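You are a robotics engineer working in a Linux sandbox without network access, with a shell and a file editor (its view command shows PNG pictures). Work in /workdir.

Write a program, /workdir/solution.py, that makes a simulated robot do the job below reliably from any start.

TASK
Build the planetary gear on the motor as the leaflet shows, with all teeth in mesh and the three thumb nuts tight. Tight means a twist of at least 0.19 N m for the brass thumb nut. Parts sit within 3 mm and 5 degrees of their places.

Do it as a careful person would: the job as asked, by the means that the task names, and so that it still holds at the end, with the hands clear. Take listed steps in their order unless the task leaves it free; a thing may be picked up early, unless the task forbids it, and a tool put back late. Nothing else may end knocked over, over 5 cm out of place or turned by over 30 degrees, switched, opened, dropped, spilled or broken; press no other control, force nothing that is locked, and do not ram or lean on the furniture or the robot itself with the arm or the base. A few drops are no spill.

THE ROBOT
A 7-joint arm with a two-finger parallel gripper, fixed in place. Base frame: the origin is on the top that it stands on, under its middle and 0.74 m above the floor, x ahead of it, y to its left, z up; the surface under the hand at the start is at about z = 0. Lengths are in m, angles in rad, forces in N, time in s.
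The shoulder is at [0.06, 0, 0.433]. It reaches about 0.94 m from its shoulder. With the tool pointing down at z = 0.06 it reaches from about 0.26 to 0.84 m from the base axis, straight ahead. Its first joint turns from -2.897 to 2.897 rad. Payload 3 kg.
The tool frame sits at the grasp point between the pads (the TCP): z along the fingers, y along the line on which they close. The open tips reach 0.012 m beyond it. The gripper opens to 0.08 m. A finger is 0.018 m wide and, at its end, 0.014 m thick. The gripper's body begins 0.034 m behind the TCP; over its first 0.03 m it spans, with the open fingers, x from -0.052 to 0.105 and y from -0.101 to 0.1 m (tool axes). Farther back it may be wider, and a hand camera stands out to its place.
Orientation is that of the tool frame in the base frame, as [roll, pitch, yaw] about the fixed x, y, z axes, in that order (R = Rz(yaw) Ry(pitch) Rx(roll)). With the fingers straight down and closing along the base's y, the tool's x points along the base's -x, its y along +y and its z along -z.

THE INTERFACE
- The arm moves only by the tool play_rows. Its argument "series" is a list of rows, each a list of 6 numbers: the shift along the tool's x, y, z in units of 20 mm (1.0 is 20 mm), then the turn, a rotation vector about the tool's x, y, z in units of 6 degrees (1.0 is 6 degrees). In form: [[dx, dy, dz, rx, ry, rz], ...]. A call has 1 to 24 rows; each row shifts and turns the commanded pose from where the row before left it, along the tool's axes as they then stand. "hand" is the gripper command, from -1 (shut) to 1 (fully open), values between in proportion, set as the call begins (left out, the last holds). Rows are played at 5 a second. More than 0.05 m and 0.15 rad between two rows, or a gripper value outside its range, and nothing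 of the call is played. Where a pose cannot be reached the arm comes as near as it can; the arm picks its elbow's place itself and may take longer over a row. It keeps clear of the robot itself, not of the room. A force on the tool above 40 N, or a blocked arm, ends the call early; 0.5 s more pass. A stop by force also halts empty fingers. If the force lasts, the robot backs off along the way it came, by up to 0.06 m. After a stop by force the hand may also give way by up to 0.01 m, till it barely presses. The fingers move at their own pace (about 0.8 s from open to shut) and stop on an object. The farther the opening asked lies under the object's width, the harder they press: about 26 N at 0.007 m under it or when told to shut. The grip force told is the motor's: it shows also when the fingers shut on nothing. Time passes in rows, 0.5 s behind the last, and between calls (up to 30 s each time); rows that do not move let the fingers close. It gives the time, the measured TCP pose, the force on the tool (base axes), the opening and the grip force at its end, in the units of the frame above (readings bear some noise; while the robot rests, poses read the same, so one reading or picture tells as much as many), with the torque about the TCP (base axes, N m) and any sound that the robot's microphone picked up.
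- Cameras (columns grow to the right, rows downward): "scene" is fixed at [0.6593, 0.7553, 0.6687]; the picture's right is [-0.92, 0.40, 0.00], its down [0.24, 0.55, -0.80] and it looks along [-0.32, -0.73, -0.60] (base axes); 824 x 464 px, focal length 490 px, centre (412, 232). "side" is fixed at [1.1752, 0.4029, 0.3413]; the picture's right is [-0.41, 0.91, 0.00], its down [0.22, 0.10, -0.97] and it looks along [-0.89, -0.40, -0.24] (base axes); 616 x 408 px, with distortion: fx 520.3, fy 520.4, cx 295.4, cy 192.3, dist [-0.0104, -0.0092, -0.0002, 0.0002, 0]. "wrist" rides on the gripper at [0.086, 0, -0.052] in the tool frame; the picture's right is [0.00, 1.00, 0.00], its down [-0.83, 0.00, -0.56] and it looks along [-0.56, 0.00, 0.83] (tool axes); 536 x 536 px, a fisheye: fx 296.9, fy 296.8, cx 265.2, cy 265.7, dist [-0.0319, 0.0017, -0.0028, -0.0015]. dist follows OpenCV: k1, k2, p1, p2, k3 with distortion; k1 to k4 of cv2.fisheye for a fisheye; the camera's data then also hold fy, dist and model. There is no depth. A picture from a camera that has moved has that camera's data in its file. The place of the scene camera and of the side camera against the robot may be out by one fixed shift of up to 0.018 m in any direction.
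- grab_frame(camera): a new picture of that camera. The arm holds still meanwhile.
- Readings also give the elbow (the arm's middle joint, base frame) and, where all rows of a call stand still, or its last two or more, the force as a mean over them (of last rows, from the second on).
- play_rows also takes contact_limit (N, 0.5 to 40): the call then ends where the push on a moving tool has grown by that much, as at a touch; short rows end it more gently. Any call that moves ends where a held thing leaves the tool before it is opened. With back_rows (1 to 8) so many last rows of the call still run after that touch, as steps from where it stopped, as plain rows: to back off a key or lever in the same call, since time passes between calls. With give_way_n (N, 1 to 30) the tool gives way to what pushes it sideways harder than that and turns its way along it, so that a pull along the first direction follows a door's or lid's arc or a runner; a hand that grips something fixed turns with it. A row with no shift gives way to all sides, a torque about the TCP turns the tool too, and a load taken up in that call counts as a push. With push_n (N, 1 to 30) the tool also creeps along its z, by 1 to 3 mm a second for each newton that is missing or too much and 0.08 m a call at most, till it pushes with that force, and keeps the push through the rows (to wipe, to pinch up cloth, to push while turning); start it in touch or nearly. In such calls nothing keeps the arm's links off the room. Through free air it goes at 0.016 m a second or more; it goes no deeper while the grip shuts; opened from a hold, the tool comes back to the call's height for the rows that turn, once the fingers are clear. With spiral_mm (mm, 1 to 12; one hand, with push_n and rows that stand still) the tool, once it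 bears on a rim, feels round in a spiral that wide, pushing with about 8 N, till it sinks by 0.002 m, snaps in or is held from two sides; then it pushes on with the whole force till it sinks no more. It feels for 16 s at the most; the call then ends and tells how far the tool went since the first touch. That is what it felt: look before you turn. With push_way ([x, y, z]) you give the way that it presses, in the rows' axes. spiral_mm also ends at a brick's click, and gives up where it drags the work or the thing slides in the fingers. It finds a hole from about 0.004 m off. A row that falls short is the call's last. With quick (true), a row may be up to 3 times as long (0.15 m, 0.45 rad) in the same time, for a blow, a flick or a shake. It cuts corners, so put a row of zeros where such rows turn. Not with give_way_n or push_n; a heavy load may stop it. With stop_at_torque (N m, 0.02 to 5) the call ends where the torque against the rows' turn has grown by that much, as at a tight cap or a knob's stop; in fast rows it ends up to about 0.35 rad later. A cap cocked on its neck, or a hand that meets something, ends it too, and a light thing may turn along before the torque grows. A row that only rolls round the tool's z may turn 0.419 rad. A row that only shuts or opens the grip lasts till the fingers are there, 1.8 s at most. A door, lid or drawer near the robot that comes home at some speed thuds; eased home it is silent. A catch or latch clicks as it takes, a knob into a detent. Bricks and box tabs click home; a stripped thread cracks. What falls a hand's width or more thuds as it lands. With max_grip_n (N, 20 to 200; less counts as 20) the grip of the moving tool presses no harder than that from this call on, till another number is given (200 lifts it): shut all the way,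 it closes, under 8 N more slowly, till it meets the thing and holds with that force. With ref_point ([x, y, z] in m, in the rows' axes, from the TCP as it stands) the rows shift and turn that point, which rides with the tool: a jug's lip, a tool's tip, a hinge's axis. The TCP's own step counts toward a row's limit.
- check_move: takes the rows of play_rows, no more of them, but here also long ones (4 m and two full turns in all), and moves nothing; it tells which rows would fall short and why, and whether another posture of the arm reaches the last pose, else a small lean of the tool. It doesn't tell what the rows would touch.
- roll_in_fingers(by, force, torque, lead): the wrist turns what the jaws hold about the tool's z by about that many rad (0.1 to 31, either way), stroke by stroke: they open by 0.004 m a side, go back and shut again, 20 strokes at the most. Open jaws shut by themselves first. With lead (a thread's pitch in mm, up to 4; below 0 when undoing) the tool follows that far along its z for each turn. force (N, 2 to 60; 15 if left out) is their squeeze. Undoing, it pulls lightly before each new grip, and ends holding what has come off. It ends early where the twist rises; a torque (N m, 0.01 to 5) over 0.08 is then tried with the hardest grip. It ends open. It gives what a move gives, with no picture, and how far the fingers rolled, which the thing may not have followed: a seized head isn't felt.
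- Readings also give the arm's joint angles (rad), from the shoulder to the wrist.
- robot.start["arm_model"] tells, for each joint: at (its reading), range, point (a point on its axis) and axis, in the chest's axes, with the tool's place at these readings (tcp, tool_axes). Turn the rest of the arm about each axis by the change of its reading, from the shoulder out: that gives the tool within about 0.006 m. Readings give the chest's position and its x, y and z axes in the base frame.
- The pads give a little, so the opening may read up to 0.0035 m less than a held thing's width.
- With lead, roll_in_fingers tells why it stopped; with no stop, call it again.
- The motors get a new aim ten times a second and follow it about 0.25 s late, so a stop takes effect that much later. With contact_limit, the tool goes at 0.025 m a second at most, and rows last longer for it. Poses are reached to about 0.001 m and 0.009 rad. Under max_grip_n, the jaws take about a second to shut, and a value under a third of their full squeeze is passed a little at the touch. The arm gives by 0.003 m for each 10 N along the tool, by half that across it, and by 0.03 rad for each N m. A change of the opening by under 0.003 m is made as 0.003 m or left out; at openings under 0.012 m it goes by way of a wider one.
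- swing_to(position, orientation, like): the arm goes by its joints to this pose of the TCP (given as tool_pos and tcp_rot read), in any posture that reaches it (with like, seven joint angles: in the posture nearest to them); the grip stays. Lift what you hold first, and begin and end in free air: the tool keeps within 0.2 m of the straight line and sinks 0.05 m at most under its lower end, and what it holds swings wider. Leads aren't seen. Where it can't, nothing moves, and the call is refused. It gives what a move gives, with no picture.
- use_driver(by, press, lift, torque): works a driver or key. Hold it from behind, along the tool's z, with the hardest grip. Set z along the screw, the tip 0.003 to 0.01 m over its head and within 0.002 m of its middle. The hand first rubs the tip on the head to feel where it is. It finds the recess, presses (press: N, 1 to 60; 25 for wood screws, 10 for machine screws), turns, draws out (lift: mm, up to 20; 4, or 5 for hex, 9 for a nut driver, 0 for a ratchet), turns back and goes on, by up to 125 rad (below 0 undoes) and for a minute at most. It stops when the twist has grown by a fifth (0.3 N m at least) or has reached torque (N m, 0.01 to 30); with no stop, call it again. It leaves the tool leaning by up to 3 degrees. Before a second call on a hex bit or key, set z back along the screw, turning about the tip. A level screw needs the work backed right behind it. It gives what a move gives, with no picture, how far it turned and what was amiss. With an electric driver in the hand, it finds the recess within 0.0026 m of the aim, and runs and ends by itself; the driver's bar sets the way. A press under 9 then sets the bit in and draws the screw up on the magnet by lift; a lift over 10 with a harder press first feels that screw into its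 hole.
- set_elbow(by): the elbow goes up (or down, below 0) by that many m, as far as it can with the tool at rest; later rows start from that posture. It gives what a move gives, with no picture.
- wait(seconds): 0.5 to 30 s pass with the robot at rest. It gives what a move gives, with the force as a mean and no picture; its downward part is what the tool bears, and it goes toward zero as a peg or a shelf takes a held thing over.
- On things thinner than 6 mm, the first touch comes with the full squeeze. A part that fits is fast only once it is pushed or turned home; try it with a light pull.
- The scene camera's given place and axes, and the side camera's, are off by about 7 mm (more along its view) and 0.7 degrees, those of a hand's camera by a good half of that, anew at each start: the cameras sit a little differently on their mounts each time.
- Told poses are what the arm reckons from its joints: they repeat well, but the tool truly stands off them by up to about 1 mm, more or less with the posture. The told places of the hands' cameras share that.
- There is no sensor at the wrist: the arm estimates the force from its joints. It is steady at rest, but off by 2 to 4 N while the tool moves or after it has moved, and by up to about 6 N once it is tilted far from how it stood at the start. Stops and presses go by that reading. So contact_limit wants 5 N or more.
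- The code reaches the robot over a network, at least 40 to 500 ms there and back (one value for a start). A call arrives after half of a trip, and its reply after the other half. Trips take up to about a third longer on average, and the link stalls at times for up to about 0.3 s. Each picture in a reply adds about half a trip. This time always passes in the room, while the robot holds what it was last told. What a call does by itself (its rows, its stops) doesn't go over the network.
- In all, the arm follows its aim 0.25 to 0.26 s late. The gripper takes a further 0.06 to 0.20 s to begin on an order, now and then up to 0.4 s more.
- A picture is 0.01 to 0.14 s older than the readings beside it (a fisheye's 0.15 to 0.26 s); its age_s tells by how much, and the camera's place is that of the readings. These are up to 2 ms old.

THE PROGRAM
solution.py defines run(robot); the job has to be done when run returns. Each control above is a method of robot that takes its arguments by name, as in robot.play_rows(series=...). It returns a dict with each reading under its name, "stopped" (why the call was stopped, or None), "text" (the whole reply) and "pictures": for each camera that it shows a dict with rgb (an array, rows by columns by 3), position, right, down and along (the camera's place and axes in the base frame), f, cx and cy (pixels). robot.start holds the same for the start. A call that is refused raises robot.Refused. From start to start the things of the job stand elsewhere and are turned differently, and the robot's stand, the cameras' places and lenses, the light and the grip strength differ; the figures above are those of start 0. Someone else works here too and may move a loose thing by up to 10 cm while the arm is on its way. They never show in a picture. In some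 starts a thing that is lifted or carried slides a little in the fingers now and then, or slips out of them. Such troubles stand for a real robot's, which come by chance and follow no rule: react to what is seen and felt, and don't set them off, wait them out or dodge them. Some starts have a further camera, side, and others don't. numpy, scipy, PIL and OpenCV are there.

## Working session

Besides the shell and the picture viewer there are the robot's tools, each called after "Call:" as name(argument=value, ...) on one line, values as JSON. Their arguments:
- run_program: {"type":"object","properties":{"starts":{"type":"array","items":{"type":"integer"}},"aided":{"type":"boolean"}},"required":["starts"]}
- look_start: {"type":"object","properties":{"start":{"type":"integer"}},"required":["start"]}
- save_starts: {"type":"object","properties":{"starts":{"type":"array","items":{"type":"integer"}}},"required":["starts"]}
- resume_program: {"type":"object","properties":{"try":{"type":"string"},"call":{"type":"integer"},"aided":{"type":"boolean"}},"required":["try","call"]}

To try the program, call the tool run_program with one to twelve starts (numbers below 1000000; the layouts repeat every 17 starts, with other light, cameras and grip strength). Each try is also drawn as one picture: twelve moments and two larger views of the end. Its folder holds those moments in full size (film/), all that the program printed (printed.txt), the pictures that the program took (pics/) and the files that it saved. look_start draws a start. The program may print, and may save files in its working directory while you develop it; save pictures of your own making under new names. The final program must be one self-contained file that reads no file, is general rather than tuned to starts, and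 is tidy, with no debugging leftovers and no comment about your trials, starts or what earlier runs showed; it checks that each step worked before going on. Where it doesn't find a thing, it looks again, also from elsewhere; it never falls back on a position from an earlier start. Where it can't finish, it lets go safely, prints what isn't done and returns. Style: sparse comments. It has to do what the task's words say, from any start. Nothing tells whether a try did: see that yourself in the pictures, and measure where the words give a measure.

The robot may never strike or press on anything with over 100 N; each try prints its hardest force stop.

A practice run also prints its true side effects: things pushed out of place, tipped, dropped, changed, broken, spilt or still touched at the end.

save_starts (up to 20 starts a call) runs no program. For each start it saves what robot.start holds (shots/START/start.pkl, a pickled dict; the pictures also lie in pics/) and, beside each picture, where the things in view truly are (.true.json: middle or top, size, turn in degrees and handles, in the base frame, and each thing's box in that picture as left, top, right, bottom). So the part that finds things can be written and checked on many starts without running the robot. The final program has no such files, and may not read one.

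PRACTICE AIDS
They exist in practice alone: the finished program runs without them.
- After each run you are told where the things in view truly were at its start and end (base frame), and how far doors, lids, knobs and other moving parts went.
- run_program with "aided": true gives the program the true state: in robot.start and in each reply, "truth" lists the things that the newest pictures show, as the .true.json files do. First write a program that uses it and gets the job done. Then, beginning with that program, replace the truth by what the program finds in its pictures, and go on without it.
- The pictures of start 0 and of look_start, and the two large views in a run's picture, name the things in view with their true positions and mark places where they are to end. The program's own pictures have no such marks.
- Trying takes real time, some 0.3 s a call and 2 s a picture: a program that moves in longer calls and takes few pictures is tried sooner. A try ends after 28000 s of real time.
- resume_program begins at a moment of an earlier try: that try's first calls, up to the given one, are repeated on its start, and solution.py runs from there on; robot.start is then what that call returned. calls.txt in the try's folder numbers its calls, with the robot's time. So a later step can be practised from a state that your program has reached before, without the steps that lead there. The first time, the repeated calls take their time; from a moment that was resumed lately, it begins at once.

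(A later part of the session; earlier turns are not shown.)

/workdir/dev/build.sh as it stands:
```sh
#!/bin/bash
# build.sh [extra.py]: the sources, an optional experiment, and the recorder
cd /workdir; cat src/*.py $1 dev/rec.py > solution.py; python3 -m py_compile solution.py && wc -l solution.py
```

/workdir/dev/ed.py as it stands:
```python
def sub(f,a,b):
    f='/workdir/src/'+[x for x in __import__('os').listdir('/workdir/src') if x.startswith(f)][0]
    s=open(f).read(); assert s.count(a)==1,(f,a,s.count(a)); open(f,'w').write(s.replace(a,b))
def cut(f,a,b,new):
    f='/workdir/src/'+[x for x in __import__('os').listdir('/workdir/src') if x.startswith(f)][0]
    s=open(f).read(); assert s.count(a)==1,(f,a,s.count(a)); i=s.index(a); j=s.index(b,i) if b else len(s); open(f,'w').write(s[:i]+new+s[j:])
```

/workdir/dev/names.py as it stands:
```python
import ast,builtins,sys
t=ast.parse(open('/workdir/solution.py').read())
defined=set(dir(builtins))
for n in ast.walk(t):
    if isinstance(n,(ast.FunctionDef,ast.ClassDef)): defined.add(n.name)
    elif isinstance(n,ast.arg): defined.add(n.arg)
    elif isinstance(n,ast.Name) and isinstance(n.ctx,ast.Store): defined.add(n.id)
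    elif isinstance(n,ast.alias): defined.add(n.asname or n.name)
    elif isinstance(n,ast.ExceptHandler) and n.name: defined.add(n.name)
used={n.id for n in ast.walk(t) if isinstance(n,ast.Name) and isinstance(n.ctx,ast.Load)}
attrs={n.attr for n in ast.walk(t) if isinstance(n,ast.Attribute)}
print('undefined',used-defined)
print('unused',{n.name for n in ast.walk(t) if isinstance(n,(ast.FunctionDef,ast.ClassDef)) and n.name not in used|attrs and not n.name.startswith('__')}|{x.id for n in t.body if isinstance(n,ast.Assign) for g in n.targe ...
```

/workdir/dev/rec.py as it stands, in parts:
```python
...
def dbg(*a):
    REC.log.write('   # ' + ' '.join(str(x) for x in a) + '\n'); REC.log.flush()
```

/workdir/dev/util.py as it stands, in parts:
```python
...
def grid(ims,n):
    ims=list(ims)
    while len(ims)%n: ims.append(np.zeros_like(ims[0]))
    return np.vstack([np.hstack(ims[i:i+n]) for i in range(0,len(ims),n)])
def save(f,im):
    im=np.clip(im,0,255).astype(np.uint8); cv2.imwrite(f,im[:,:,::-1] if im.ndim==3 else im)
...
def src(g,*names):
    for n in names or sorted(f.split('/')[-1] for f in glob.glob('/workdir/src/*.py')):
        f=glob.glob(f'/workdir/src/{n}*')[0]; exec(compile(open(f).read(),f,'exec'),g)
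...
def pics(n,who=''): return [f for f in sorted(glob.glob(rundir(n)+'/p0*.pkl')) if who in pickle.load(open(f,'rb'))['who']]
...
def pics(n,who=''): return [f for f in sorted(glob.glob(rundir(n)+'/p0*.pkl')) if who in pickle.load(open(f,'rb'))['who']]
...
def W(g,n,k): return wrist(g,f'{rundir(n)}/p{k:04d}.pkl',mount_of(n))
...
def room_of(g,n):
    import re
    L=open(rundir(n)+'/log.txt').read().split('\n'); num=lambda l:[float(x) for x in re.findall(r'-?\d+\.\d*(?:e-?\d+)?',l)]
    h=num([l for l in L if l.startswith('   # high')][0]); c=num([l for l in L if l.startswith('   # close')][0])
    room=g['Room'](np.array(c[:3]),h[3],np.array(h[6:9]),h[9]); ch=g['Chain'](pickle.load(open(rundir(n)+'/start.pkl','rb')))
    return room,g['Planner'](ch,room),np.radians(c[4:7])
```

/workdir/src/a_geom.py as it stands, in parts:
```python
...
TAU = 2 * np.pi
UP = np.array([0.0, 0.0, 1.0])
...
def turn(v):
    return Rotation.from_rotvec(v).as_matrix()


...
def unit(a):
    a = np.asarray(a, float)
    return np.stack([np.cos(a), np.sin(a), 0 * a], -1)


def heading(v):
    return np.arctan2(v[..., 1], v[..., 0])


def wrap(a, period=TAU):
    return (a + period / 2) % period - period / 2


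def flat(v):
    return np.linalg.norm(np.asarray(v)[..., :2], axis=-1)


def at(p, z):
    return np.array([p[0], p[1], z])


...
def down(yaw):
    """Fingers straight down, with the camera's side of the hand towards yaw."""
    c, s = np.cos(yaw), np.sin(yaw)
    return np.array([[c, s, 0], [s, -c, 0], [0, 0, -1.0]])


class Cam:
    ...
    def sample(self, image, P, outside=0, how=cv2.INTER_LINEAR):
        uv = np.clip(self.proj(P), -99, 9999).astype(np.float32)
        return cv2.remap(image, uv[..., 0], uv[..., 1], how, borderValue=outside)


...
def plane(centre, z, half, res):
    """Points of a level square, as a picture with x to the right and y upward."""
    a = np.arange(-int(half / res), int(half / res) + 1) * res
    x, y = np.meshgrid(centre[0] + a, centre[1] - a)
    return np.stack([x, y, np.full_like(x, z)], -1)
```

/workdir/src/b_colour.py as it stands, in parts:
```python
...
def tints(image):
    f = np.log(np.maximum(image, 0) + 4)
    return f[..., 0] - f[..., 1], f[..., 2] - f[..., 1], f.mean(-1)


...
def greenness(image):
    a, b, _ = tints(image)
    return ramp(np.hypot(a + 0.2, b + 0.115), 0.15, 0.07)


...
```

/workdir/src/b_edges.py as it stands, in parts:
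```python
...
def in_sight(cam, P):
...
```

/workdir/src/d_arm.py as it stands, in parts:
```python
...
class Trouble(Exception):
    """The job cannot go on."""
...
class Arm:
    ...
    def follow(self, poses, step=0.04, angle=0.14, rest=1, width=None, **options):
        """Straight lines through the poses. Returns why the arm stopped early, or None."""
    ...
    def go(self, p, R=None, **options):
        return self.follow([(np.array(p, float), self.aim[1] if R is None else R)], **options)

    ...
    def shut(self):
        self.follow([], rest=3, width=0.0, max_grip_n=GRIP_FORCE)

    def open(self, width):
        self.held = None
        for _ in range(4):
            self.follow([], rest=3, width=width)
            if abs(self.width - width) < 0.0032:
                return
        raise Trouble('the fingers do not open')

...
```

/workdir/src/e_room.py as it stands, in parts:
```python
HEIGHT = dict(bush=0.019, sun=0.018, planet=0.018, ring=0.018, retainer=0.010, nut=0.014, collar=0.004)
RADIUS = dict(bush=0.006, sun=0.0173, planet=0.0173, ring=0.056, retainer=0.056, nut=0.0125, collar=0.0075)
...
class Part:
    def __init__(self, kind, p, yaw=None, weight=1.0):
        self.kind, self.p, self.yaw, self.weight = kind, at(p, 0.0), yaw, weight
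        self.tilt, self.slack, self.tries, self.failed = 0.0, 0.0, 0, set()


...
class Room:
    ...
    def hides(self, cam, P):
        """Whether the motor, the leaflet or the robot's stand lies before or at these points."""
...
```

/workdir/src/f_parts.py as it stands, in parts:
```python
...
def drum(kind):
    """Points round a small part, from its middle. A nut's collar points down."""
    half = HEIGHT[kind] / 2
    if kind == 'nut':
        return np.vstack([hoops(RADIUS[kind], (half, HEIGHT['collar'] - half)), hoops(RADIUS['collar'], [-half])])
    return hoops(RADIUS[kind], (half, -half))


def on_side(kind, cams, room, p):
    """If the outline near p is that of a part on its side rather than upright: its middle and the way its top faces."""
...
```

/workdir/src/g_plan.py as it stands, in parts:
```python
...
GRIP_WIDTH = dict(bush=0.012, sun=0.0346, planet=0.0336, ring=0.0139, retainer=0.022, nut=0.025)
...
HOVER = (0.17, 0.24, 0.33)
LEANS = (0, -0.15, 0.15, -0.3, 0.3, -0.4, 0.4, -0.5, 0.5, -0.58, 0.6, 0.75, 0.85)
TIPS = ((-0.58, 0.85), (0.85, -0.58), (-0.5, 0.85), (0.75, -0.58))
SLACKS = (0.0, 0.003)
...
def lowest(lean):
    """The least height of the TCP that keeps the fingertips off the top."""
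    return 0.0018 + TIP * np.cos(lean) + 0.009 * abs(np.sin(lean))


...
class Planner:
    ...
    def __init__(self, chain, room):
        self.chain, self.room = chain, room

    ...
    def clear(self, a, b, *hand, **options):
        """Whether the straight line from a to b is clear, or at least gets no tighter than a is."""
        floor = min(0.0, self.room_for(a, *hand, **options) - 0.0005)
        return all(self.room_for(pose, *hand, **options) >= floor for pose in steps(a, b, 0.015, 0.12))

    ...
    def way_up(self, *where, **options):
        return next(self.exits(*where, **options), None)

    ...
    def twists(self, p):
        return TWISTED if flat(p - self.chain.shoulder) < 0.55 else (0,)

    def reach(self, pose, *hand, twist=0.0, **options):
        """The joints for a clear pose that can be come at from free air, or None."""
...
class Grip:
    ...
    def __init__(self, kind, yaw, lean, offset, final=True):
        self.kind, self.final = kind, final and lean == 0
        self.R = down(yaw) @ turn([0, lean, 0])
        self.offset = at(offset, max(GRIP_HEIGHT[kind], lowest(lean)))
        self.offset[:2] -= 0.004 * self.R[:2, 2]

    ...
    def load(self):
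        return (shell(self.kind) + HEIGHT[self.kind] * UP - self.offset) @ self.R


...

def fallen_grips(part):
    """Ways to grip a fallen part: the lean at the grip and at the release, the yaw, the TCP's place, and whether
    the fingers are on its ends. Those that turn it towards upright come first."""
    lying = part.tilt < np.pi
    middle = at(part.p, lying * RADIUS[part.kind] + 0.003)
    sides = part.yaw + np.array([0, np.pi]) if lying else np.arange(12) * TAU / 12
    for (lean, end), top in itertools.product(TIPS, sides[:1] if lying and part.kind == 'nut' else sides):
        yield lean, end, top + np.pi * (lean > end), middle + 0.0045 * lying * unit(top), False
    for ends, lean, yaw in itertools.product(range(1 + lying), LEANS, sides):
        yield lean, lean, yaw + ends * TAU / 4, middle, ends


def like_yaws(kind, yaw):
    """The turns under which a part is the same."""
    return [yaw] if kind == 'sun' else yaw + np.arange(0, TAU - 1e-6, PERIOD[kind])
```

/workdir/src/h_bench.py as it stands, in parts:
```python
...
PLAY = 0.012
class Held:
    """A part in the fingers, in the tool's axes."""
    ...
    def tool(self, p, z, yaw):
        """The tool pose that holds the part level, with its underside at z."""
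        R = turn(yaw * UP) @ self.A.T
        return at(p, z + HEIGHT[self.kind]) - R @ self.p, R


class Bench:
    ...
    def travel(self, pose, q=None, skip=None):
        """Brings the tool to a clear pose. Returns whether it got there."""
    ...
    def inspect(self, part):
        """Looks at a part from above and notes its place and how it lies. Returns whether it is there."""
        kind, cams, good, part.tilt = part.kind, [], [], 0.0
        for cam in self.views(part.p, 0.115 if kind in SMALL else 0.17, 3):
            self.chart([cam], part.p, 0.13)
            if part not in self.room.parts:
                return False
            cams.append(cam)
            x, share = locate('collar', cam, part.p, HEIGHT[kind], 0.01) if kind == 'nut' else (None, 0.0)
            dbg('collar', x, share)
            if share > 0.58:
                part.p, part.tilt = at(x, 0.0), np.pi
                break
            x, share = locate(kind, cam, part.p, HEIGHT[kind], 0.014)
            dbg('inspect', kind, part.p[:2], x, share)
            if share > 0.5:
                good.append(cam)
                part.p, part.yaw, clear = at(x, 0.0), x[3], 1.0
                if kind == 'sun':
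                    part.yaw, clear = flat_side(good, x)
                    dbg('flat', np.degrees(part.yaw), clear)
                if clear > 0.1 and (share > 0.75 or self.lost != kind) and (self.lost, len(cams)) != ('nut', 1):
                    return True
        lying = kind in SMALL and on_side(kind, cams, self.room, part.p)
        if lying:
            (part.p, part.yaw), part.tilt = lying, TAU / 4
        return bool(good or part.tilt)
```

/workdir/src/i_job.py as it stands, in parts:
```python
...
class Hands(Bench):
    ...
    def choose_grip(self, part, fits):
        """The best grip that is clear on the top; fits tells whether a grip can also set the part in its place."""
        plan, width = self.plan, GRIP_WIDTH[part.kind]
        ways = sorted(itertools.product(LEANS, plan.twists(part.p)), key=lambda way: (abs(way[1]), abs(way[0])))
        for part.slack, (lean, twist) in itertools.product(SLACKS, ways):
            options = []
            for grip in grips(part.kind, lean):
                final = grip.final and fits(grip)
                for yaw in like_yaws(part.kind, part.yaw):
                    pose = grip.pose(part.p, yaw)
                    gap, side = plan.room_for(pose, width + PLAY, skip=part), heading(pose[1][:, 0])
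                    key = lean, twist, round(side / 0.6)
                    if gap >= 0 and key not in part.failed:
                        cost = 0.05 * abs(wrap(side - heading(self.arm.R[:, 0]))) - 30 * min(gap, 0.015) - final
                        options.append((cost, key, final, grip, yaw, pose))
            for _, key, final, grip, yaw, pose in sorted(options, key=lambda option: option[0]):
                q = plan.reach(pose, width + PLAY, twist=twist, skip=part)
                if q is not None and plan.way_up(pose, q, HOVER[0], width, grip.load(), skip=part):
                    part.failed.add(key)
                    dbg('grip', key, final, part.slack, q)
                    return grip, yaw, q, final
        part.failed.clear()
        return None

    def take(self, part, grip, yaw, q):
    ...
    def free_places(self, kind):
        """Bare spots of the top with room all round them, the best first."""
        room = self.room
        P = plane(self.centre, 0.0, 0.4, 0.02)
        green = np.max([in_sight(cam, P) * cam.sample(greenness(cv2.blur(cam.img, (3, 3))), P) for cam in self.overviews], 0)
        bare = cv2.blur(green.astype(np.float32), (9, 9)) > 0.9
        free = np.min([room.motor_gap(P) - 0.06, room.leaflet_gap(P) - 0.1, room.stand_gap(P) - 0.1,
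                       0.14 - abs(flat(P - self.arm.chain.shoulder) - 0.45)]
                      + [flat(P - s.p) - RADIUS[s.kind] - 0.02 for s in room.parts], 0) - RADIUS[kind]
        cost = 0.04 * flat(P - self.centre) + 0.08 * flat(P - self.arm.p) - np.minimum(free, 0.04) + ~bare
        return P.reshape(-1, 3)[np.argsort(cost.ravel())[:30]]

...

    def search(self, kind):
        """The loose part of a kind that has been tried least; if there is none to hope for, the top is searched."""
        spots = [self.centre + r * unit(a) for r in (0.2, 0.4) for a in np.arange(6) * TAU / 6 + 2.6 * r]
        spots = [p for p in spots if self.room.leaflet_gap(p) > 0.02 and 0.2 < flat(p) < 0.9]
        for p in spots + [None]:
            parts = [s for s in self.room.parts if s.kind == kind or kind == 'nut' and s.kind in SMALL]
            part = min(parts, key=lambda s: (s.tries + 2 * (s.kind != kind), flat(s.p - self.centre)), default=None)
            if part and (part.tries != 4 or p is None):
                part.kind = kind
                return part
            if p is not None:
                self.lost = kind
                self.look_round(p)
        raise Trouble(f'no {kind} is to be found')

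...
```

```bash
cd /workdir/dev; cat > tp.py <<'EOF'
import sys,re,glob,itertools
for r in sys.argv[1:]:
    a,_,b=r.partition('_')
    for d in sorted(glob.glob(f'/workdir/runs/{int(a):03d}_start{b or "*"}')):
        out=[]; n=0
        for l in open(d+'/log.txt'):
            w=l.split()
            if not w or w==['#']: continue
            if w[0]!='#':
                n=int(w[0])
                if 'tip_up>shut' in l: out.append('w%.0f'%(1000*float(re.search(r' w([\d.]+)',l)[1])))
                elif 'tip_up' in l and 'set_down' not in l and 'changed by' in l: out.append('touch')
                elif 'REFUSED' in l: out.append('REF')
                elif 'out of reach' in l: out.append('SH')
            elif w[1]=='=====': out.append(f'\n {w[2]}({n})')
            elif w[1]=='tip': out.append(f'[{n}]T'+('^' if w[3]!=w[4] else 'e' if w[6]=='1' else 'm')+('t' if w[5]!='0' else '')+('u' if float(w[-2])>3 else '')+(w[3] if w[3]!=w[4] else ''))
            elif w[1]=='slipped': out.append('drop' if w[2].startswith('[') else 'SLIP' if 'Slipped' in l else 'TROUBLE')
            elif w[1]=='FETCHED': out.append('OK')
            elif w[1]=='grip': out.append('G')
            elif w[1]=='EXC': out.append('EXC')
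        print(d[-3:],' '.join(k+(f'x{c}' if (c:=len(list(g)))>1 else '') for k,g in itertools.groupby(out)))
EOF
python3 tp.py 31 | cut -c1-330 | grep -v "^ \(sun\|planet\)([0-9]*) G[x0-9]* drop G[x0-9]* OK $"
```

```text
255 
 bush(40) G drop [76]Tm w11 [99]T^-0.58 w11 G OK 
 nut(132) G drop [160]T^tu-0.5 w24 [198]Tm w24 [220]Tm w24 [242]Tm w24 [264]Tm w24 [286]Tm w24 [308]Tm w24 [330]Tm w24 [352]Tm w24 [374]Tm w24 [396]Tm w24 [418]Tm w24 [440]Tm w24 [462]Tm w24 [484]Tm w24 [506]Tm w24 TROUBLE 
 bush(570) G drop [605]Tm w11 [632]T^-0.58 w11 G OK 
 nut(665) [677]Tm w24 [699]Tm w24 [721]Tm w24 [743]Tm w24 [765]Tm w24 [787]Tm w24 [809]Tm w24 [831]Tm w24 [853]Tm w24 [875]Tm w24 [897]Tm w24 [919]Tm w24 [941]Tm w24 [963]Tm w24 [985]Tm w24 [1007]Tm w24 TROUBLE 
 sun(1027) G drop G OK
258 
 bush(40) Gx2 drop [95]T^-0.58 w11 G OK 
 nut(135) G drop G OK 
 bush(250) G drop [285]Tm w11 [310]T^-0.58 w11 G OK 
 nut(343) G drop [376]Te w14 [400]Tm w24 [426]T^-0.58 w24 G OK 
 sun(470) G drop G OK
259 
 bush(40) G drop [76]T^-0.5 w11 G OK 
 nut(109) G drop [137]T^u-0.58 w24 [165]Tm w24 [187]Tm w23 [209]Tm w24 [231]Tm w24 [253]Tm w24 [275]Tm w24 [297]Tm w24 [319]Tm w24 [341]Tm w24 [363]Tm w24 [385]Tm w23 [407]Tm w24 [429]Tm w24 [451]Tm w24 [473]Tm w24 TROUBLE 
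 bush(550) G drop [587]T^-0.58 w11 G OK 
 nut(620) G drop G [683]Tm w24 [702]T^u-0.58 w24 [730]Tm w24 [752]Tm w24 [774]Tm w24 [796]Tm w24 [818]Tm w24 [840]Tm w24 [862]Tm w24 [884]Tm w24 [906]Tm w23 [928]Tm w23 [950]Tm w24 TROUBLE 
 sun(970) G drop Gx2 OK
262 
 bush(42) G drop [78]Te w19 [106]Tm w11 [130]Tm w11 [154]Tm w11 [178]Tm w11 [202]Tm w11 [226]Tm w11 [250]Tm w11 [274]Tm w11 [298]Tm w11 [322]Tm w11 [346]Tm w11 [370]Tm w11 [394]Tm w11 [418]Tm w11 [442]Tm w11 TROUBLE 
 nut(462) G drop [496]Tm w23 [521]Tm w23 [561]Tm w23 [583]Tm w23 [605]Tm w23 [627]Tm w23 [667]Tm w23 [689]Tm w23 [711]Tm w23 [733]Tm w23 [755]Tm w24 [777]Tm w23 [817]Tm w23 TROUBLE 
 bush(1001) G drop [1036]T^-0.5 w11 G OK 
 nut(1080) [1090]Tm w23 [1112]Tm w23 [1134]Tm w23 [1156]Tm w24 [1178]Tm w23 [1200]Tm w23 [1222]Tm w23 [1244]Tm w23 [1266]Tm w23 [1288]Tm w23 [1310]Tm w23 [1332]Tm w23 [1354]Tm w23 [1376]Tm w23 [1398]Tm w23 [1420]Tm w23 TROUBLE 
 sun(1440) G drop G OK
264 
 bush(42) Gx2 drop [81]T^-0.58 w11 G OK 
 nut(124) G drop G OK 
 bush(211) G drop [245]T^0.85 w11 G OK 
 nut(277) G drop [305]T^u-0.58 w24 [333]Tm w24 [355]Tm w24 [377]Tm w24 [399]Tm w24 [421]Tm w24 [443]Tm w23 [465]Tm w24 [487]Tm w24 [509]Tm w24 [531]Tm w24 [553]Tm w24 [575]Tm w24 [597]Tm w24 [619]Tm w24 [641]Tm w24 TROUBLE 
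 sun(661) G drop Gx2 OK
267 
 bush(40) G drop [76]T^0.85 w11 G OK 
 nut(119) G drop G OK 
 bush(211) G drop [246]Tm w11 [268]Tm w11 [290]Tm w11 [312]Tm w11 [334]Tm w11 [356]Tm w11 [378]Tm w11 [400]Tm w11 [422]Tm w11 [444]Tm w11 [466]Tm w11 [488]Tm w11 [510]Tm w11 [532]Tm w11 [554]Tm w11 [576]Tm w11 TROUBLE 
 nut(596) G drop [621]T^tu-0.58 w24 [654]Tm w23 [694]Tm w23 [734]Tm w23 [774]Tm w23 [814]Tm w23 [854]Tm w23 [894]Tm w23 [934]Tm w23 TROUBLE 
 sun(954) Gx2 drop G OK
269 
 bush(40) G drop [77]T^-0.58 w11 G OK 
 nut(110) G drop [146]Te w14 [173]T^-0.58 w24 G OK 
 planet(213) G drop [247]Te w18 [271]T^-0.58 w34 G OK 
 bush(304) G drop [339]T^0.85 w11 G OK 
 nut(371) G drop [397]T^u-0.58 w24 [424]Tm w24 [446]Tm w24 [468]Tm w24 [490]Tm w24 [512]Tm w24 [534]Tm w24 [556]Tm w24 [578]Tm w24 [600]Tm w24 [622]Tm w24 [644]Tm w24 [666]Tm w24 [688]Tm w24 [710]Tm w24 [732]Tm w24 TROUBLE 
 sun(752) G drop Gx2 OK
270 
 bush(42) G drop [76]T^0.85 w11 G OK 
 nut(121) G drop [149]T^u-0.58 w23 [177]Tm w23 [199]Tm w24 [221]Tm w24 [243]Tm w24 [265]Tm w23 [287]Tm w24 [309]Tm w23 [331]Tm w23 [353]Tm w23 [375]Tm w23 [397]Tm w23 [419]Tm w24 [441]Tm w24 [463]Tm w24 [485]Tm w23 TROUBLE 
 bush(581) G drop [615]T^-0.58 w11 G OK 
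 nut(652) G drop [676]T^u-0.58 w24 [704]Tm w23 [726]Tm w23 [748]Tm w23 [770]Tm w23 [792]Tm w23 [814]Tm w23 [836]Tm w23 [858]Tm w23 [880]Tm w23 [902]Tm w24 [924]Tm w23 [946]Tm w24 [968]Tm w24 [990]Tm w23 [1012]Tm w23 TROUBLE 
 sun(1032) G drop G OK
```

```bash
cd /workdir/dev; cat > t12.py <<'EOF'
from util import *
g=globals(); dbg=lambda *a: None; src(g)
room,plan,pins=room_of(g,'27_220')
az=-0.6; print('      '+' '.join('%4d'%a for a in range(-180,180,30)))
for r in (0.3,0.35,0.4,0.45,0.5,0.55,0.6,0.65,0.7):
    row=[]; rel=[]
    for a in np.radians(range(-180,180,30)):
        part=Part('nut',plan.chain.shoulder+r*unit(az),az+a); part.tilt=TAU/4; s=''
        for lean,end,yaw,p,ends in fallen_grips(part):
            if lean==end: break
            R=down(yaw)@turn([0,lean,0]); s+='#' if plan.reach((at(p-0.004*R[:,2],max(lowest(lean),p[2])),R),0.037) is not None else '.'
        row.append(s)
        rel.append(''.join('#' if plan.reach((at(part.p,0.018),down(az+a)@turn([0,l,0])),0.037) is not None else '.' for l in (0.85,-0.58,0)))
    print(r,'\t',' '.join(row),' | ',' '.join(rel))
EOF
python3 t12.py; grep -m4 "# tip" ../runs/031_start267/log.txt | cut -c1-150;  grep  "# tip" ../runs/031_start262/log.txt | sed -n '3,5p' | cut -c1-150
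```

```text
      -180 -150 -120  -90  -60  -30    0   30   60   90  120  150
0.3 	 .... .... .... .... .... ##.# #### #### .... .... .... ....  |  #.# #.# ..# ..# ..# .## .## .#. ... ..# ..# #.#
0.35 	 .... .... .... .... .... #### #### #### .... .... .... ....  |  #.# #.# ..# ..# ..# .## .## .#. ... ..# ..# #.#
0.4 	 .... .... .... #### #### #### #### #### .#.# .#.# .... ....  |  #.# #.# #.# ### .## .## .## .#. ... #.# #.# #.#
0.45 	 .... .... .... #### #### #### #### #### .#.# .#.# .... ....  |  #.# #.# #.# ### .## .## .## .#. ... #.# #.# #.#
0.5 	 .... .... #.#. #### #### #### #### #### .#.# .#.# .... ....  |  #.# #.# #.# ### .## .## .## .#. ... #.# #.# #.#
0.55 	 .... .... #### #### #### #### #### .#.# .#.# .#.# .#.# ....  |  #.# #.# ### ### ### .## .## ... #.. #.# #.# #.#
0.6 	 ..#. .... #### #### #### #### #.## .#.# .#.# .#.# .#.# ....  |  ..# #.# ### ### ### .## .## ... #.. #.# #.# #.#
0.65 	 #.#. ..#. #### #### #### #.#. ..#. .... .#.# .#.# .#.# ....  |  .## ..# ### ### ### .## .## ... #.. #.# #.# ..#
0.7 	 #.#. #.#. #### #### #.#. .... .... .... .... .#.# .#.# ..#.  |  .## .## .## ### ### ..# ..# ... #.. #.# ..# ..#
   # tip bush 0.85 -0.58 0 False 0.0 [0.2005 0.6294 0.    ] 1.5707963267948966 12.52579399978463
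   # tip bush 0 0 0 0 0.0 [0.3408 0.3447 0.    ] 1.5707963267948966 3.8728332739493525
   # tip bush 0 0 0 0 0.0 [0.3346 0.3303 0.    ] 1.5707963267948966 4.014717103687374
   # tip bush 0 0 0 0 0.0 [0.3349 0.3305 0.    ] 1.5707963267948966 4.00592911929264
   # tip bush 0 0 0 0 0.0 [0.406  0.0802 0.    ] 1.5707963267948966 0.22483125950175284
   # tip bush 0 0 0 0 0.0 [0.4058 0.0801 0.    ] 1.5707963267948966 6.517674494148645
   # tip bush 0 0 0 0 0.0 [0.4061 0.0808 0.    ] 1.5707963267948966 0.22782082517720764
```

```bash
cd /workdir/dev; cat > /tmp/e.py <<'EOF'
from ed import *
cut('g_plan',"def fallen_grips(part):","def like_yaws(",'''def low_pose(part, yaw, lean, shift=0.0):
    R = down(yaw) @ turn([0, lean, 0])
    return at(part.p + shift - 0.004 * R[:, 2], max(lowest(lean), (part.tilt < np.pi) * RADIUS[part.kind] + 0.003)), R


def tipping_grips(part):
    """Grips that turn a fallen part towards upright: the tool's pose, its lean at the release and the part's width."""
    lying = part.tilt < np.pi
    count = 12 if not lying else 1 if part.kind == 'nut' else 2
    for (lean, end), top in itertools.product(TIPS, part.yaw + np.arange(count) * TAU / count):
        yield low_pose(part, top + np.pi * (lean > end), lean, 0.0045 * lying * unit(top)), end, GRIP_WIDTH[part.kind]


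def moving_grips(part):
    """Grips that only carry a fallen part. One that lies on its side may be taken by its ends."""
    count = 4 if part.tilt < np.pi else 12
    for lean, k in itertools.product(LEANS, range(count)):
        yield low_pose(part, part.yaw + k * TAU / count, lean), lean, (HEIGHT if count == 4 and k % 2 else GRIP_WIDTH)[part.kind]


''')
sub('h_bench',"part.p, part.tilt = at(x, 0.0), np.pi","part.p, part.yaw, part.tilt = at(x, 0.0), 0.0, np.pi")
sub('e_room',"""    def __init__(self, kind, p, yaw=None, weight=1.0):
        self.kind, self.p, self.yaw, self.weight = kind, at(p, 0.0), yaw, weight
        self.tilt, self.slack, self.tries, self.failed = 0.0, 0.0, 0, set()
""","""    def __init__(self, kind, p, yaw=None, tilt=0.0, weight=1.0):
        self.kind, self.p, self.yaw, self.tilt, self.weight = kind, at(p, 0.0), yaw, tilt, weight
        self.slack, self.tries, self.failed = 0.0, 0, set()
""")
cut('i_job',"        return P.reshape(-1, 3)[np.argsort(cost.ravel())[:30]]","    def search(self",'''        places = []
        for p in P.reshape(-1, 3)[np.argsort(cost.ravel())[:150]]:
            if all(flat(p - other) > 0.035 for other in places):
                places.append(p)
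        return places

    def releases(self, suits):
        """Free places for the held part, each with a tool pose that sets it there."""
        arm, held = self.arm, self.arm.held
        for p in self.free_places(held.kind):
            across = wrap(heading(p - arm.chain.shoulder) + TAU / 4 - heading(arm.aim[1][:, 1]), np.pi)
            for yaw in held.pose(arm.aim)[3] + across + np.radians([0, 180, 45, -45, 135, -135, 90, -90]):
                low, R = held.tool(p, 0.0, yaw)
                if self.plan.reach((low, R), arm.width + PLAY, held.load) is not None and (not suits or suits(p, R)):
                    yield p, low, R

    def set_down(self, suits=None):
        """Sets the held part down where it can be taken again; suits tells the better places and tool axes."""
        arm, kind = self.arm, self.arm.held.kind
        for p, low, R in itertools.chain(self.releases(suits), self.releases(None)):
            if self.travel((low + 0.03 * UP, R)):
                if not arm.go(low + 0.01 * UP, step=0.005, rest=0, contact_limit=8):
                    arm.go(low - 0.001 * UP, step=0.001, contact_limit=6)
                arm.open(arm.width + PLAY)
                arm.go(low + 0.03 * UP, step=0.01)
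                self.room.parts.append(Part(kind, p))
                return
        raise Trouble(f'there is no free place for the {kind}')

    def can_tip(self, kind, p, top):
        """Whether a part at p whose top faces this way stands on end, or could be tipped up even if it rolls a little."""
        return abs(top[2]) > 0.7 or all(
            any(self.plan.reach(pose, width + PLAY + 0.01) is not None
                for pose, _, width in tipping_grips(Part(kind, p, heading(top) + a, TAU / 4))) for a in (-0.2, 0.2))

    def tip_up(self, part):
        """Gives a fallen part a quarter turn towards upright, or brings it to where there is room for that."""
        arm, plan, kind = self.arm, self.plan, part.kind
        options = [*tipping_grips(part), *moving_grips(part)]
        for part.slack, twist, ((p, R), end, width) in itertools.product(SLACKS, plan.twists(part.p), options):
            key = twist, end, round(heading(R[:, 0]) / 0.6)
            q = None if key in part.failed else plan.reach((p, R), width + PLAY, twist=twist, skip=part)
            if q is not None:
                break
        else:
            return part.failed.clear()
        part.failed.add(key)
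        dbg('tip', kind, round(np.arcsin(R[2, 0]), 2) + 0, end + 0.0, twist, int(width != GRIP_WIDTH[kind]), part.slack, part.p, part.tilt, part.yaw)
        arm.open(width + PLAY)
        way = plan.way_up((p, R), q, HOVER[0], width + PLAY, skip=part)[0]
        if not self.travel(way[1], q, part):
            return
        A = turn(part.tilt * unit(part.yaw + TAU / 4))
        if not arm.follow(way[:1], step=0.004, contact_limit=8):
            arm.shut()
            if abs(arm.width - width + 0.001) < 0.003:
                body, B = drum(kind) @ A.T, down(0) @ turn([0, end, 0])
                body += at(part.p, -body[:, 2].min())
                z = max(lowest(end) + 0.0005, -((body - p) @ R @ B[2]).min())
                arm.held = Held(kind, np.r_[0, 0, HEIGHT[kind], 0, 0, 0], (z * UP - 0.006 * at(B[:, 2], 0), B), arm.width)
                self.room.parts.remove(part)
            else:
                arm.open(width + PLAY)
        arm.go(way[1][0], step=0.01)
        if arm.held:
            self.set_down(lambda place, axes: self.can_tip(kind, place, axes @ R.T @ A[:, 2]))

''')
sub('i_job',"            return part.failed.clear()\n","            part.failed.clear()\n            return\n")
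EOF
PYTHONPATH=. python3 /tmp/e.py; ./build.sh dev/e8.py; python3 names.py; grep -n "Part(" ../src/*.py | cut -c1-140; tail -3 ../runs/031_start255/log.txt | cut -c1-200; python3 -c "
import cv2; im=cv2.imread('/workdir/runs/031_start255/film.png'); cv2.imwrite('/tmp/m.png',cv2.resize(im[400:],None,fx=0.6,fy=0.6,interpolation=cv2.INTER_AREA))"
```

```text
1744 solution.py
undefined set()
unused set()
../src/e_room.py:134:                parts.append(Part(kind, p, weight=weight))
../src/e_room.py:157:        parts.append(Part(kind, weights @ [s.p for s in group] / weights.sum(), weight=weights.sum()))
../src/i_job.py:123:                self.room.parts.append(Part(kind, p))
../src/i_job.py:131:                for pose, _, width in tipping_grips(Part(kind, p, heading(top) + a, TAU / 4))) for a in (-0.2, 0.2))
1068 t2343.1 play_ set_down>open n3 {'hand': 0.14000000000000012} p[529.3, 138.5, 20.3] r[3.142, 0.0, -2.857] F[-2.12, -0.5, -0.06] T[0.06, -0.33, -0.09] w0.0454 g0.2  
1069 t2345.1 play_ set_down n5 {} p[528.7, 137.8, 51.0] r[3.142, 0.0, -2.857] F[-1.4, 1.1, 0.0] T[-0.11, -0.16, -0.03] w0.0454 g0.0  
1070 t2347.8 play_ leave>rise n8 {} p[529.1, 138.2, 240.5] r[3.142, 0.0, -2.857] F[-4.5, 0.5, 0.3] T[-0.08, -0.59, 0.06] w0.0454 g0.1  
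```

View /tmp/m.png

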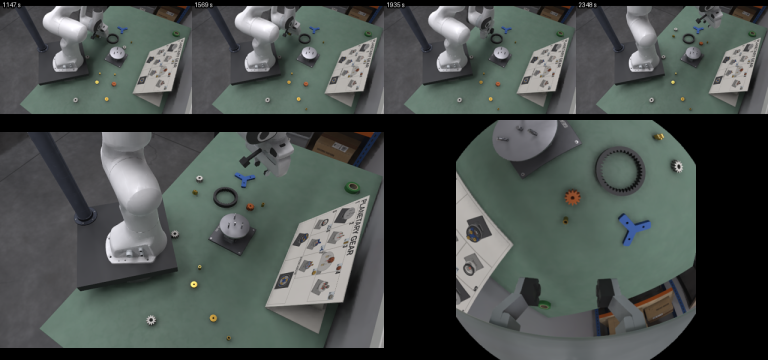

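Call:
run_program(starts=[255,259,262,264,267,270], aided=true)

```text
start 255: the program ran to its end; ended at 841 s after 400 calls; force stops 0; side effects: none; picture: runs/032_start255/film.png
truly, at the start (base frame, m): sun gear middle [0.316, -0.211, 0.009], turned 52.0 degrees; ring gear middle [0.435, 0.219, 0.009], turned 69.0 degrees; retainer middle [0.554, 0.32, 0.005], turned 36.0 degrees; brass bush middle [0.462, -0.101, 0.01], turned 77.0 degrees; planet gear middle [0.504, 0.095, 0.009], turned -175.0 degrees; brass bush middle [0.346, -0.138, 0.01], turned 117.0 degrees; planet gear middle [0.023, -0.267, 0.009], turned 117.0 degrees; brass bush middle [0.235, -0.106, 0.01], turned -149.0 degrees; planet gear middle [0.17, 0.067, 0.009], turned -121.0 degrees; brass thumb nut middle [0.403, -0.137, 0.007], turned -133.0 degrees; brass thumb nut middle [0.197, -0.169, 0.007], turned -7.0 degrees; brass thumb nut middle [0.234, -0.307, 0.007], turned -136.0 degrees; leaflet middle [0.637, -0.213, 0.133], turned -131.0 degrees
truly, at the end (base frame, m): sun gear middle [0.307, 0.278, 0.009], turned -102.0 degrees; ring gear middle [0.433, 0.225, 0.009], turned 70.0 degrees; retainer middle [0.554, 0.32, 0.005], turned 36.0 degrees; brass bush middle [0.586, 0.137, 0.01], turned 102.0 degrees; planet gear middle [0.366, 0.357, 0.009], turned -115.0 degrees; brass bush middle [0.527, 0.138, 0.01], turned 96.0 degrees; planet gear middle [0.023, -0.267, 0.009], turned 117.0 degrees; brass bush middle [0.235, -0.106, 0.01], turned -149.0 degrees; planet gear middle [0.17, 0.067, 0.009], turned -121.0 degrees; brass thumb nut middle [0.547, 0.198, 0.007], turned -103.0 degrees; brass thumb nut middle [0.197, -0.169, 0.007], turned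 -7.0 degrees; brass thumb nut middle [0.234, -0.307, 0.007], turned -136.0 degrees

start 259: the program ran to its end; ended at 921 s after 500 calls; force stops 0; side effects: none; picture: runs/032_start259/film.png
truly, at the start (base frame, m): sun gear middle [0.787, 0.2, 0.009], turned 129.0 degrees; ring gear middle [0.491, 0.021, 0.009], turned -52.0 degrees; retainer middle [0.228, -0.044, 0.005], turned 11.0 degrees; brass bush middle [0.726, 0.378, 0.01], turned 35.0 degrees; planet gear middle [0.528, 0.27, 0.009], turned -40.0 degrees; brass bush middle [0.405, 0.322, 0.01], turned -130.0 degrees; planet gear middle [0.706, 0.495, 0.009], turned -18.0 degrees; brass bush middle [0.487, 0.313, 0.01], turned -156.0 degrees; planet gear middle [0.572, 0.346, 0.009], turned -93.0 degrees; brass thumb nut middle [0.34, 0.096, 0.007], turned -41.0 degrees; brass thumb nut middle [0.558, 0.101, 0.007], turned 41.0 degrees; brass thumb nut middle [0.319, 0.259, 0.007], turned -101.0 degrees
truly, at the end (base frame, m):

start 262: the program ran to its end; ended at 995 s after 507 calls; force stops 0; side effects: none; picture: runs/032_start262/film.png
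truly, at the start (base frame, m): sun gear middle [0.577, 0.257, 0.009], turned 167.0 degrees; ring gear middle [0.503, 0.164, 0.009], turned -42.0 degrees; retainer middle [0.278, 0.019, 0.005], turned 84.0 degrees; brass bush middle [0.492, 0.389, 0.01], turned 72.0 degrees; planet gear middle [0.26, 0.276, 0.009], turned -37.0 degrees; brass bush middle [0.57, 0.37, 0.01], turned 176.0 degrees; planet gear middle [0.447, 0.455, 0.009], turned -88.0 degrees; brass bush middle [0.612, 0.579, 0.01], turned 48.0 degrees; planet gear middle [0.715, 0.431, 0.009], turned 66.0 degrees; brass thumb nut middle [0.535, 0.439, 0.007], turned -48.0 degrees; brass thumb nut middle [0.639, 0.413, 0.007], turned -5.0 degrees; brass thumb nut middle [0.705, 0.506, 0.007], turned 100.0 degrees; leaflet middle [0.169, 0.433, 0.133], turned 45.0 degrees
truly, at the end (base frame, m):

start 264: the program ran to its end; ended at 1146 s after 672 calls; force stops 0; side effects: none; picture: runs/032_start264/film.png
truly, at the start (base frame, m): sun gear middle [0.689, 0.002, 0.009], turned 167.0 degrees; ring gear middle [0.307, 0.119, 0.009], turned 62.0 degrees; retainer middle [0.146, -0.24, 0.005], turned -152.0 degrees; brass bush middle [0.816, 0.011, 0.01], turned 141.0 degrees; planet gear middle [0.508, -0.18, 0.009], turned -49.0 degrees; brass bush middle [0.789, -0.106, 0.01], turned 172.0 degrees; planet gear middle [0.582, 0.087, 0.009], turned 50.0 degrees; brass bush middle [0.777, -0.047, 0.01], turned -97.0 degrees; planet gear middle [0.635, -0.093, 0.009], turned 129.0 degrees; brass thumb nut middle [0.758, 0.145, 0.007], turned -111.0 degrees; brass thumb nut middle [0.572, -0.012, 0.007], turned -70.0 degrees; brass thumb nut middle [0.486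, 0.126, 0.007], turned 147.0 degrees
truly, at the end (base frame, m):

start 267: the program ran to its end; ended at 1237 s after 692 calls; force stops 0; side effects: none; picture: runs/032_start267/film.png
truly, at the start (base frame, m): sun gear middle [0.157, 0.572, 0.009], turned -158.0 degrees; ring gear middle [0.389, 0.44, 0.009], turned -69.0 degrees; retainer middle [0.307, 0.214, 0.005], turned 162.0 degrees; brass bush middle [0.217, 0.594, 0.01], turned 38.0 degrees; planet gear middle [0.34, 0.747, 0.009], turned 169.0 degrees; brass bush middle [0.054, 0.483, 0.01], turned 142.0 degrees; planet gear middle [0.027, 0.576, 0.009], turned -12.0 degrees; brass bush middle [0.083, 0.598, 0.01], turned 148.0 degrees; planet gear middle [0.083, 0.775, 0.009], turned 43.0 degrees; brass thumb nut middle [0.366, 0.566, 0.007], turned 76.0 degrees; brass thumb nut middle [0.189, 0.705, 0.007], turned 109.0 degrees; brass thumb nut middle [0.175, 0.758, 0.007], turned 11.0 degrees; leaflet middle [-0.14, 0.442, 0.133], turned 87.0 degrees
truly, at the end (base frame, m): sun gear middle [0.235, 0.29, 0.009], turned -31.0 degrees; ring gear middle [0.389, 0.44, 0.009], turned -69.0 degrees; retainer middle [0.307, 0.214, 0.005], turned 162.0 degrees; brass bush middle [0.353, 0.337, 0.006], turned 107.0 degrees; planet gear middle [0.34, 0.747, 0.009], turned 169.0 degrees; brass bush middle [0.396, 0.31, 0.01], turned -101.0 degrees; planet gear middle [0.317, 0.465, 0.009], turned -165.0 degrees; brass bush middle [0.083, 0.598, 0.01], turned 148.0 degrees; planet gear middle [0.456, 0.231, 0.009], turned 75.0 degrees; brass thumb nut middle [0.475, 0.331, 0.007], turned -7.0 degrees; brass thumb nut middle [0.435, 0.13, 0.007], turned -58.0 degrees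; brass thumb nut middle [0.175, 0.758, 0.007], turned 11.0 degrees; leaflet middle [-0.14, 0.442, 0.133], turned 87.0 degrees

start 270: the program ran to its end; ended at 1140 s after 563 calls; force stops 0; side effects: none; picture: runs/032_start270/film.png
truly, at the start (base frame, m): sun gear middle [0.525, 0.558, 0.009], turned 91.0 degrees; ring gear middle [0.331, 0.341, 0.009], turned 28.0 degrees; retainer middle [0.268, 0.005, 0.005], turned -1.0 degrees; brass bush middle [0.534, 0.091, 0.01], turned -84.0 degrees; planet gear middle [0.555, 0.351, 0.009], turned -40.0 degrees; brass bush middle [0.759, 0.404, 0.01], turned 3.0 degrees; planet gear middle [0.675, 0.29, 0.009], turned 125.0 degrees; brass bush middle [0.562, 0.197, 0.01], turned 15.0 degrees; planet gear middle [0.443, 0.395, 0.009], turned -116.0 degrees; brass thumb nut middle [0.518, 0.173, 0.007], turned 66.0 degrees; brass thumb nut middle [0.574, 0.52, 0.007], turned -48.0 degrees; brass thumb nut middle [0.49, 0.447, 0.007], turned -22.0 degrees; leaflet middle [0.205, 0.491, 0.133], turned 41.0 degrees
truly, at the end (base frame, m): sun gear middle [0.426, 0.01, 0.009], turned -149.0 degrees; ring gear middle [0.331, 0.341, 0.009], turned 28.0 degrees; retainer middle [0.268, 0.005, 0.005], turned -1.0 degrees; brass bush middle [0.567, 0.13, 0.01], turned -42.0 degrees; planet gear middle [0.555, 0.351, 0.009], turned -40.0 degrees; brass bush middle [0.759, 0.404, 0.01], turned 3.0 degrees; planet gear middle [0.675, 0.29, 0.009], turned 125.0 degrees; brass bush middle [0.578, 0.332, 0.006], turned -77.0 degrees; planet gear middle [0.586, 0.03, 0.009], turned -42.0 degrees; brass thumb nut middle [0.506, 0.069, 0.007], turned 179.0 degrees; brass thumb nut middle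 [0.574, 0.52, 0.007], turned -48.0 degrees; brass thumb nut middle [0.49, 0.447, 0.007], turned -22.0 degrees
```

```bash
cd /workdir/dev; python3 tp.py 32 | cut -c1-260 | grep -v "^ [a-z]*([0-9]*) G[x0-9]* drop G[x0-9]* OK *$"
```

```text
255 
 bush(42) G drop [77]Tm w11 [101]T^-0.58 w11 G OK 
259 
 bush(40) G drop [74]Te w19 [99]T^-0.58 w11 G OK 
 bush(250) G drop [286]T^-0.58 w11 G OK 
 nut(318) G drop [346]T^u-0.58 w24 [374]Tm w23 [400]T^-0.58 w24 G OK 
262 
 bush(42) G drop [78]Tet w19 [109]T^-0.58 w11 G OK 
 nut(141) G drop [167]T^u-0.58 w24 [195]T^0.85 w24 G OK 
 bush(278) G drop [310]Te w19 [337]T^-0.58 w11 G OK 
 nut(370) G drop [394]T^u-0.58 w23 [422]T^0.85 w24 G OK 
264 
 bush(42) G drop [74]Te w19 [97]T^-0.58 w11 G OK 
 nut(129) G drop [153]T^u-0.58 w24 [181]T^0.85 w24 G OK 
 nut(515) G drop [544]T^u-0.58 w24 [572]T^0.85 w24 G OK 
267 
 bush(40) G drop [77]T^-0.58 w11 G OK 
 bush(275) G drop [328]Tm w11 [353]T^0.85 w11 G OK 
 nut(397) G drop [519]T^u0.85 w24 [564]T^0.75 w24 G OK 
270 
 bush(301) G drop [333]Tm w11 [360]T^-0.58 w11 G OK 
```

```bash
cd /workdir/dev; f(){ awk -v a=$2 -v b=$3 '{ if ($1!="#") n=$1; else if (n>=a && n<=b && $2!="collar" && $2!="before" && $2!="gripped" && $2!="in") print n, $0 }' ../runs/032_start$1/log.txt | sed -E 's/(\.[0-9]{3})[0-9]+/\1/g; s/ +/ /g' | cut -c1-90 | head -$4; }; echo 270; f 270 55 150 8; echo 267; f 267 290 330 8; echo; f 267 415 520 8; echo 264; f 264 215 520 12
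```

```text
270
56 # slipped [0.529 0.321]
63 # new bush [0.577 0.331] 15
66 # inspect bush [0.577 0.331] [ 0.571 0.330 0.019 -0. -0. 0. ] 0.280
70 # inspect bush [0.577 0.331] [ 0.563 0.338 0.019 -0. -0. 0. ] 0.243
74 # inspect bush [0.577 0.331] [ 0.570 0.334 0.019 -0. -0. -0. ] 0.329
74 # side bush 3 0.43 0.07 [ 0.756 0.508 65.005]
78 # inspect bush [0.578 0.332] [ 0.571 0.33 0.019 0. -0. -0. ] 0.280
82 # inspect bush [0.578 0.332] [ 0.564 0.339 0.019 -0. 0. 0. ] 0.219
267
297 # inspect bush [0.217 0.595 ] [ 0.217 0.594 0.019 -0. -0. 0. ] 0.817
297 # grip (0, 0, -4) True 0.0 [ 1.311 0.945 0. 1.807 -0.000 0.388 0.788]
310 # slipped [0.133 0.278]
317 # new bush [0.132 0.339] 19
320 # inspect bush [0.132 0.339] [ 0.134 0.345 0.019 -0. 0. -0. ] 0.304
324 # inspect bush [0.132 0.339] [ 0.126 0.329 0.019 -0. -0. 0. ] 0.304
328 # inspect bush [0.132 0.339] [ 0.126 0.344 0.019 -0. 0. -0. ] 0.451
328 # side bush 3 0.4 0.07 [-1.420 0.288 15.462]

420 # new nut [0.352 0.336] 25
423 # inspect nut [0.352 0.336] [ 0.355 0.323 0.014 0. 0. -0. ] 0.101
427 # inspect nut [0.352 0.336] [0.356 0.322 0.014 0. 0. 0. ] 0.159
431 # inspect nut [0.352 0.336] [ 0.353 0.328 0.014 -0. 0. 0. ] 0.152
431 # side nut 3 0.56 0.44 [-0.845 0.491 51.633]
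438 # new nut [0.352 0.336] 26
441 # inspect nut [0.352 0.336] [ 0.355 0.322 0.014 0. -0. -0. ] 0.123
445 # inspect nut [0.352 0.336] [0.356 0.322 0.014 0. 0. 0. ] 0.137
264
220 # ===== planet 2
224 # inspect planet [0.583 0.088] [ 0.582 0.087 0.018 0.348 -0. -0. ] 0.992
224 # grip (0, 0, -5) True 0.0 [0.166 0.822 0. 2.129 0.000 0.189 0.078]
236 # slipped [ 0.578 -0.039]
243 # new planet [0.586 0.037] 22
246 # inspect planet [0.586 0.037] [ 0.586 0.035 0.018 0.225 -0. -0. ] 1.0
246 # grip (0, 0, 5) True 0.0 [0.068 0.819 0. 2.136 0.000 0.185 0.103]
254 # FETCHED True 0
259 # ===== bush 3
263 # inspect bush [ 0.400 -0.204] [ 0.399 -0.204 0.019 -0. -0. 0. ] 0.804
263 # grip (0, 0, 4) True 0.0 [-0.543 0.713 0. 2.539 -0.001 -0.112 -0.018]
276 # slipped [ 0.3 -0.112]
```

```bash
cd /workdir/dev; f(){ awk -v a=$2 -v b=$3 '{ if ($1!="#") n=$1; else if (n>=a && n<=b && $2!="collar" && $2!="before" && $2!="gripped" && $2!="in") print n, $0 }' ../runs/032_start$1/log.txt | sed -E 's/(\.[0-9]{3})[0-9]+/\1/g; s/ +/ /g; s/(inspect [a-z]+ \[[^]]*\]) \[[^]]*\]/\1/' | cut -c1-60 | head -$4 | tr '\n' ';'; echo; }; f 267 354 397 10; f 267 95 275 30 | cut -c1-900; echo; f 264 276 520 14; python3 - <<'EOF'
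from util import *
for r,ks in (('32_264',(280,300,400)),('32_267',(120,200,260))):
    P=pics(r)
    for k in ks:
        f=min(P,key=lambda f:abs(int(f[-8:-4])-k)); d=pickle.load(open(f,'rb'))
        print(r,f[-8:-4],[np.round(t['centre'],3).tolist() for t in (d['truth'] or []) if 'bush' in t['name']] if isinstance(d['truth'],list) else d['truth'] and list(d['truth']))
EOF
```

```text
372 # inspect bush [0.335 0.330] 0.731;376 # inspect bush [0.331 0.334 ] 0.707;380 # inspect bush [0.330 0.334] 0.780;380 # grip (0, 0, 4) True 0.0 [ 0.889 0.730 0. 2.445 0.001 -;388 # FETCHED True 0;397 # ===== nut 4;
96 # inspect bush [0.395 0.310] 0.695;100 # inspect bush [0.392 0.308 ] 0.634;104 # inspect bush [0.392 0.308] 0.682;104 # side bush 3 0.11 0.39 [-0.043 0.207 21.495 ];104 # grip (0, 0, 4) True 0.0 [ 0.746 0.745 0. 2.377 -0.002 ;112 # FETCHED True 0;120 # ===== nut 1;124 # inspect nut [0.366 0.567] 0.702;124 # grip (0, 0, -3) True 0.0 [ 1.075 1.013 0. 1.668 -0.000;137 # slipped [0.054 0.469];144 # new nut [0.058 0.460] 26;147 # inspect nut [0.058 0.460] 0.775;151 # inspect nut [0.059 0.460] 0.789;151 # grip (0, 0, -5) True 0.0 [ 1.574 0.765 0. 2.347 -0.002;161 # FETCHED True 0;169 # ===== planet 2;173 # inspect planet [0.025 0.577] 0.996;173 # grip (0, 0, 0) True 0.0 [ 1.628 0.888 0. 1.953 -0.000 ;189 # slipped [0.304 0.456];226 # new ring [0.370 0.444] 2;237 # new bush [0.161 0.556] 2;258 # inspect planet [0.082 0.777] 1.0;258 # grip (0, 0, 0) True 0.0 [ 1.541 1.538 0. 0.595 -0.000 ;266

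276 # slipped [ 0.3 -0.112];283 # new bush [ 0.317 -0.107] 10;286 # inspect bush [ 0.317 -0.107] 0.329;290 # inspect bush [ 0.317 -0.107] 0.390;294 # inspect bush [ 0.317 -0.107] 0.536;294 # side bush 3 0.6 0.44 [-7.235 10.526 61.116];294 # grip (0, 0, -3) True 0.0 [-0.417 0.730 0. 2.804 -0.000;306 # new bush [ 0.314 -0.101] 67;316 # inspect bush [ 0.314 -0.101] 0.439;320 # inspect bush [ 0.314 -0.101] 0.463;324 # inspect bush [ 0.314 -0.101] 0.512;324 # side bush 3 0.64 0.48 [-4.759 13.808 -4.045];324 # grip (0, 0, -4) True 0.0 [-0.419 0.735 0. 2.817 -0.000;333 # new bush [ 0.314 -0.101 ] 58;
32_264 0280 []
32_264 0300 []
32_264 0401 []
32_267 0124 [[0.217, 0.594, 0.01], [0.396, 0.31, 0.01], [0.083, 0.598, 0.01]]
32_267 0199 [[0.217, 0.594, 0.01], [0.396, 0.31, 0.01], [0.083, 0.598, 0.01]]
32_267 0261 [[0.217, 0.594, 0.01], [0.396, 0.31, 0.01], [0.083, 0.598, 0.01]]
```

```bash
cd /workdir/dev; cat > t13.py <<'EOF'
from util import *
g=globals(); dbg=lambda *a: print(*a); src(g)
room,plan,pins=room_of(g,'32_264'); p=np.array([0.314,-0.101,0]); ims=[]
cams=[W(g,'32_264',k) for k in (316,320,324)]
P=plane(p,0.009,0.05,0.0005)
for cam in cams:
    im=cam.sample(cv2.GaussianBlur(cam.img,(0,0),0.7),P); m=(greenness(im)<0.4)&in_sight(cam,P)&~room.hides(cam,P)
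    a,b,_=tints(im); ims+=[im*1.4,np.dstack([m,m&(a-b>0.2),0*m])*255]
save('/tmp/m.png',grid(ims,6)); print(on_side('bush',cams,room,p))
EOF
python3 t13.py; python3 tp.py 32_264 | grep "(259)"
```

```text
side bush 3 0.71 0.59 [ 0.3319 -0.7319 -4.0186]
None
 bush(259) G drop Gx5 OK 
```

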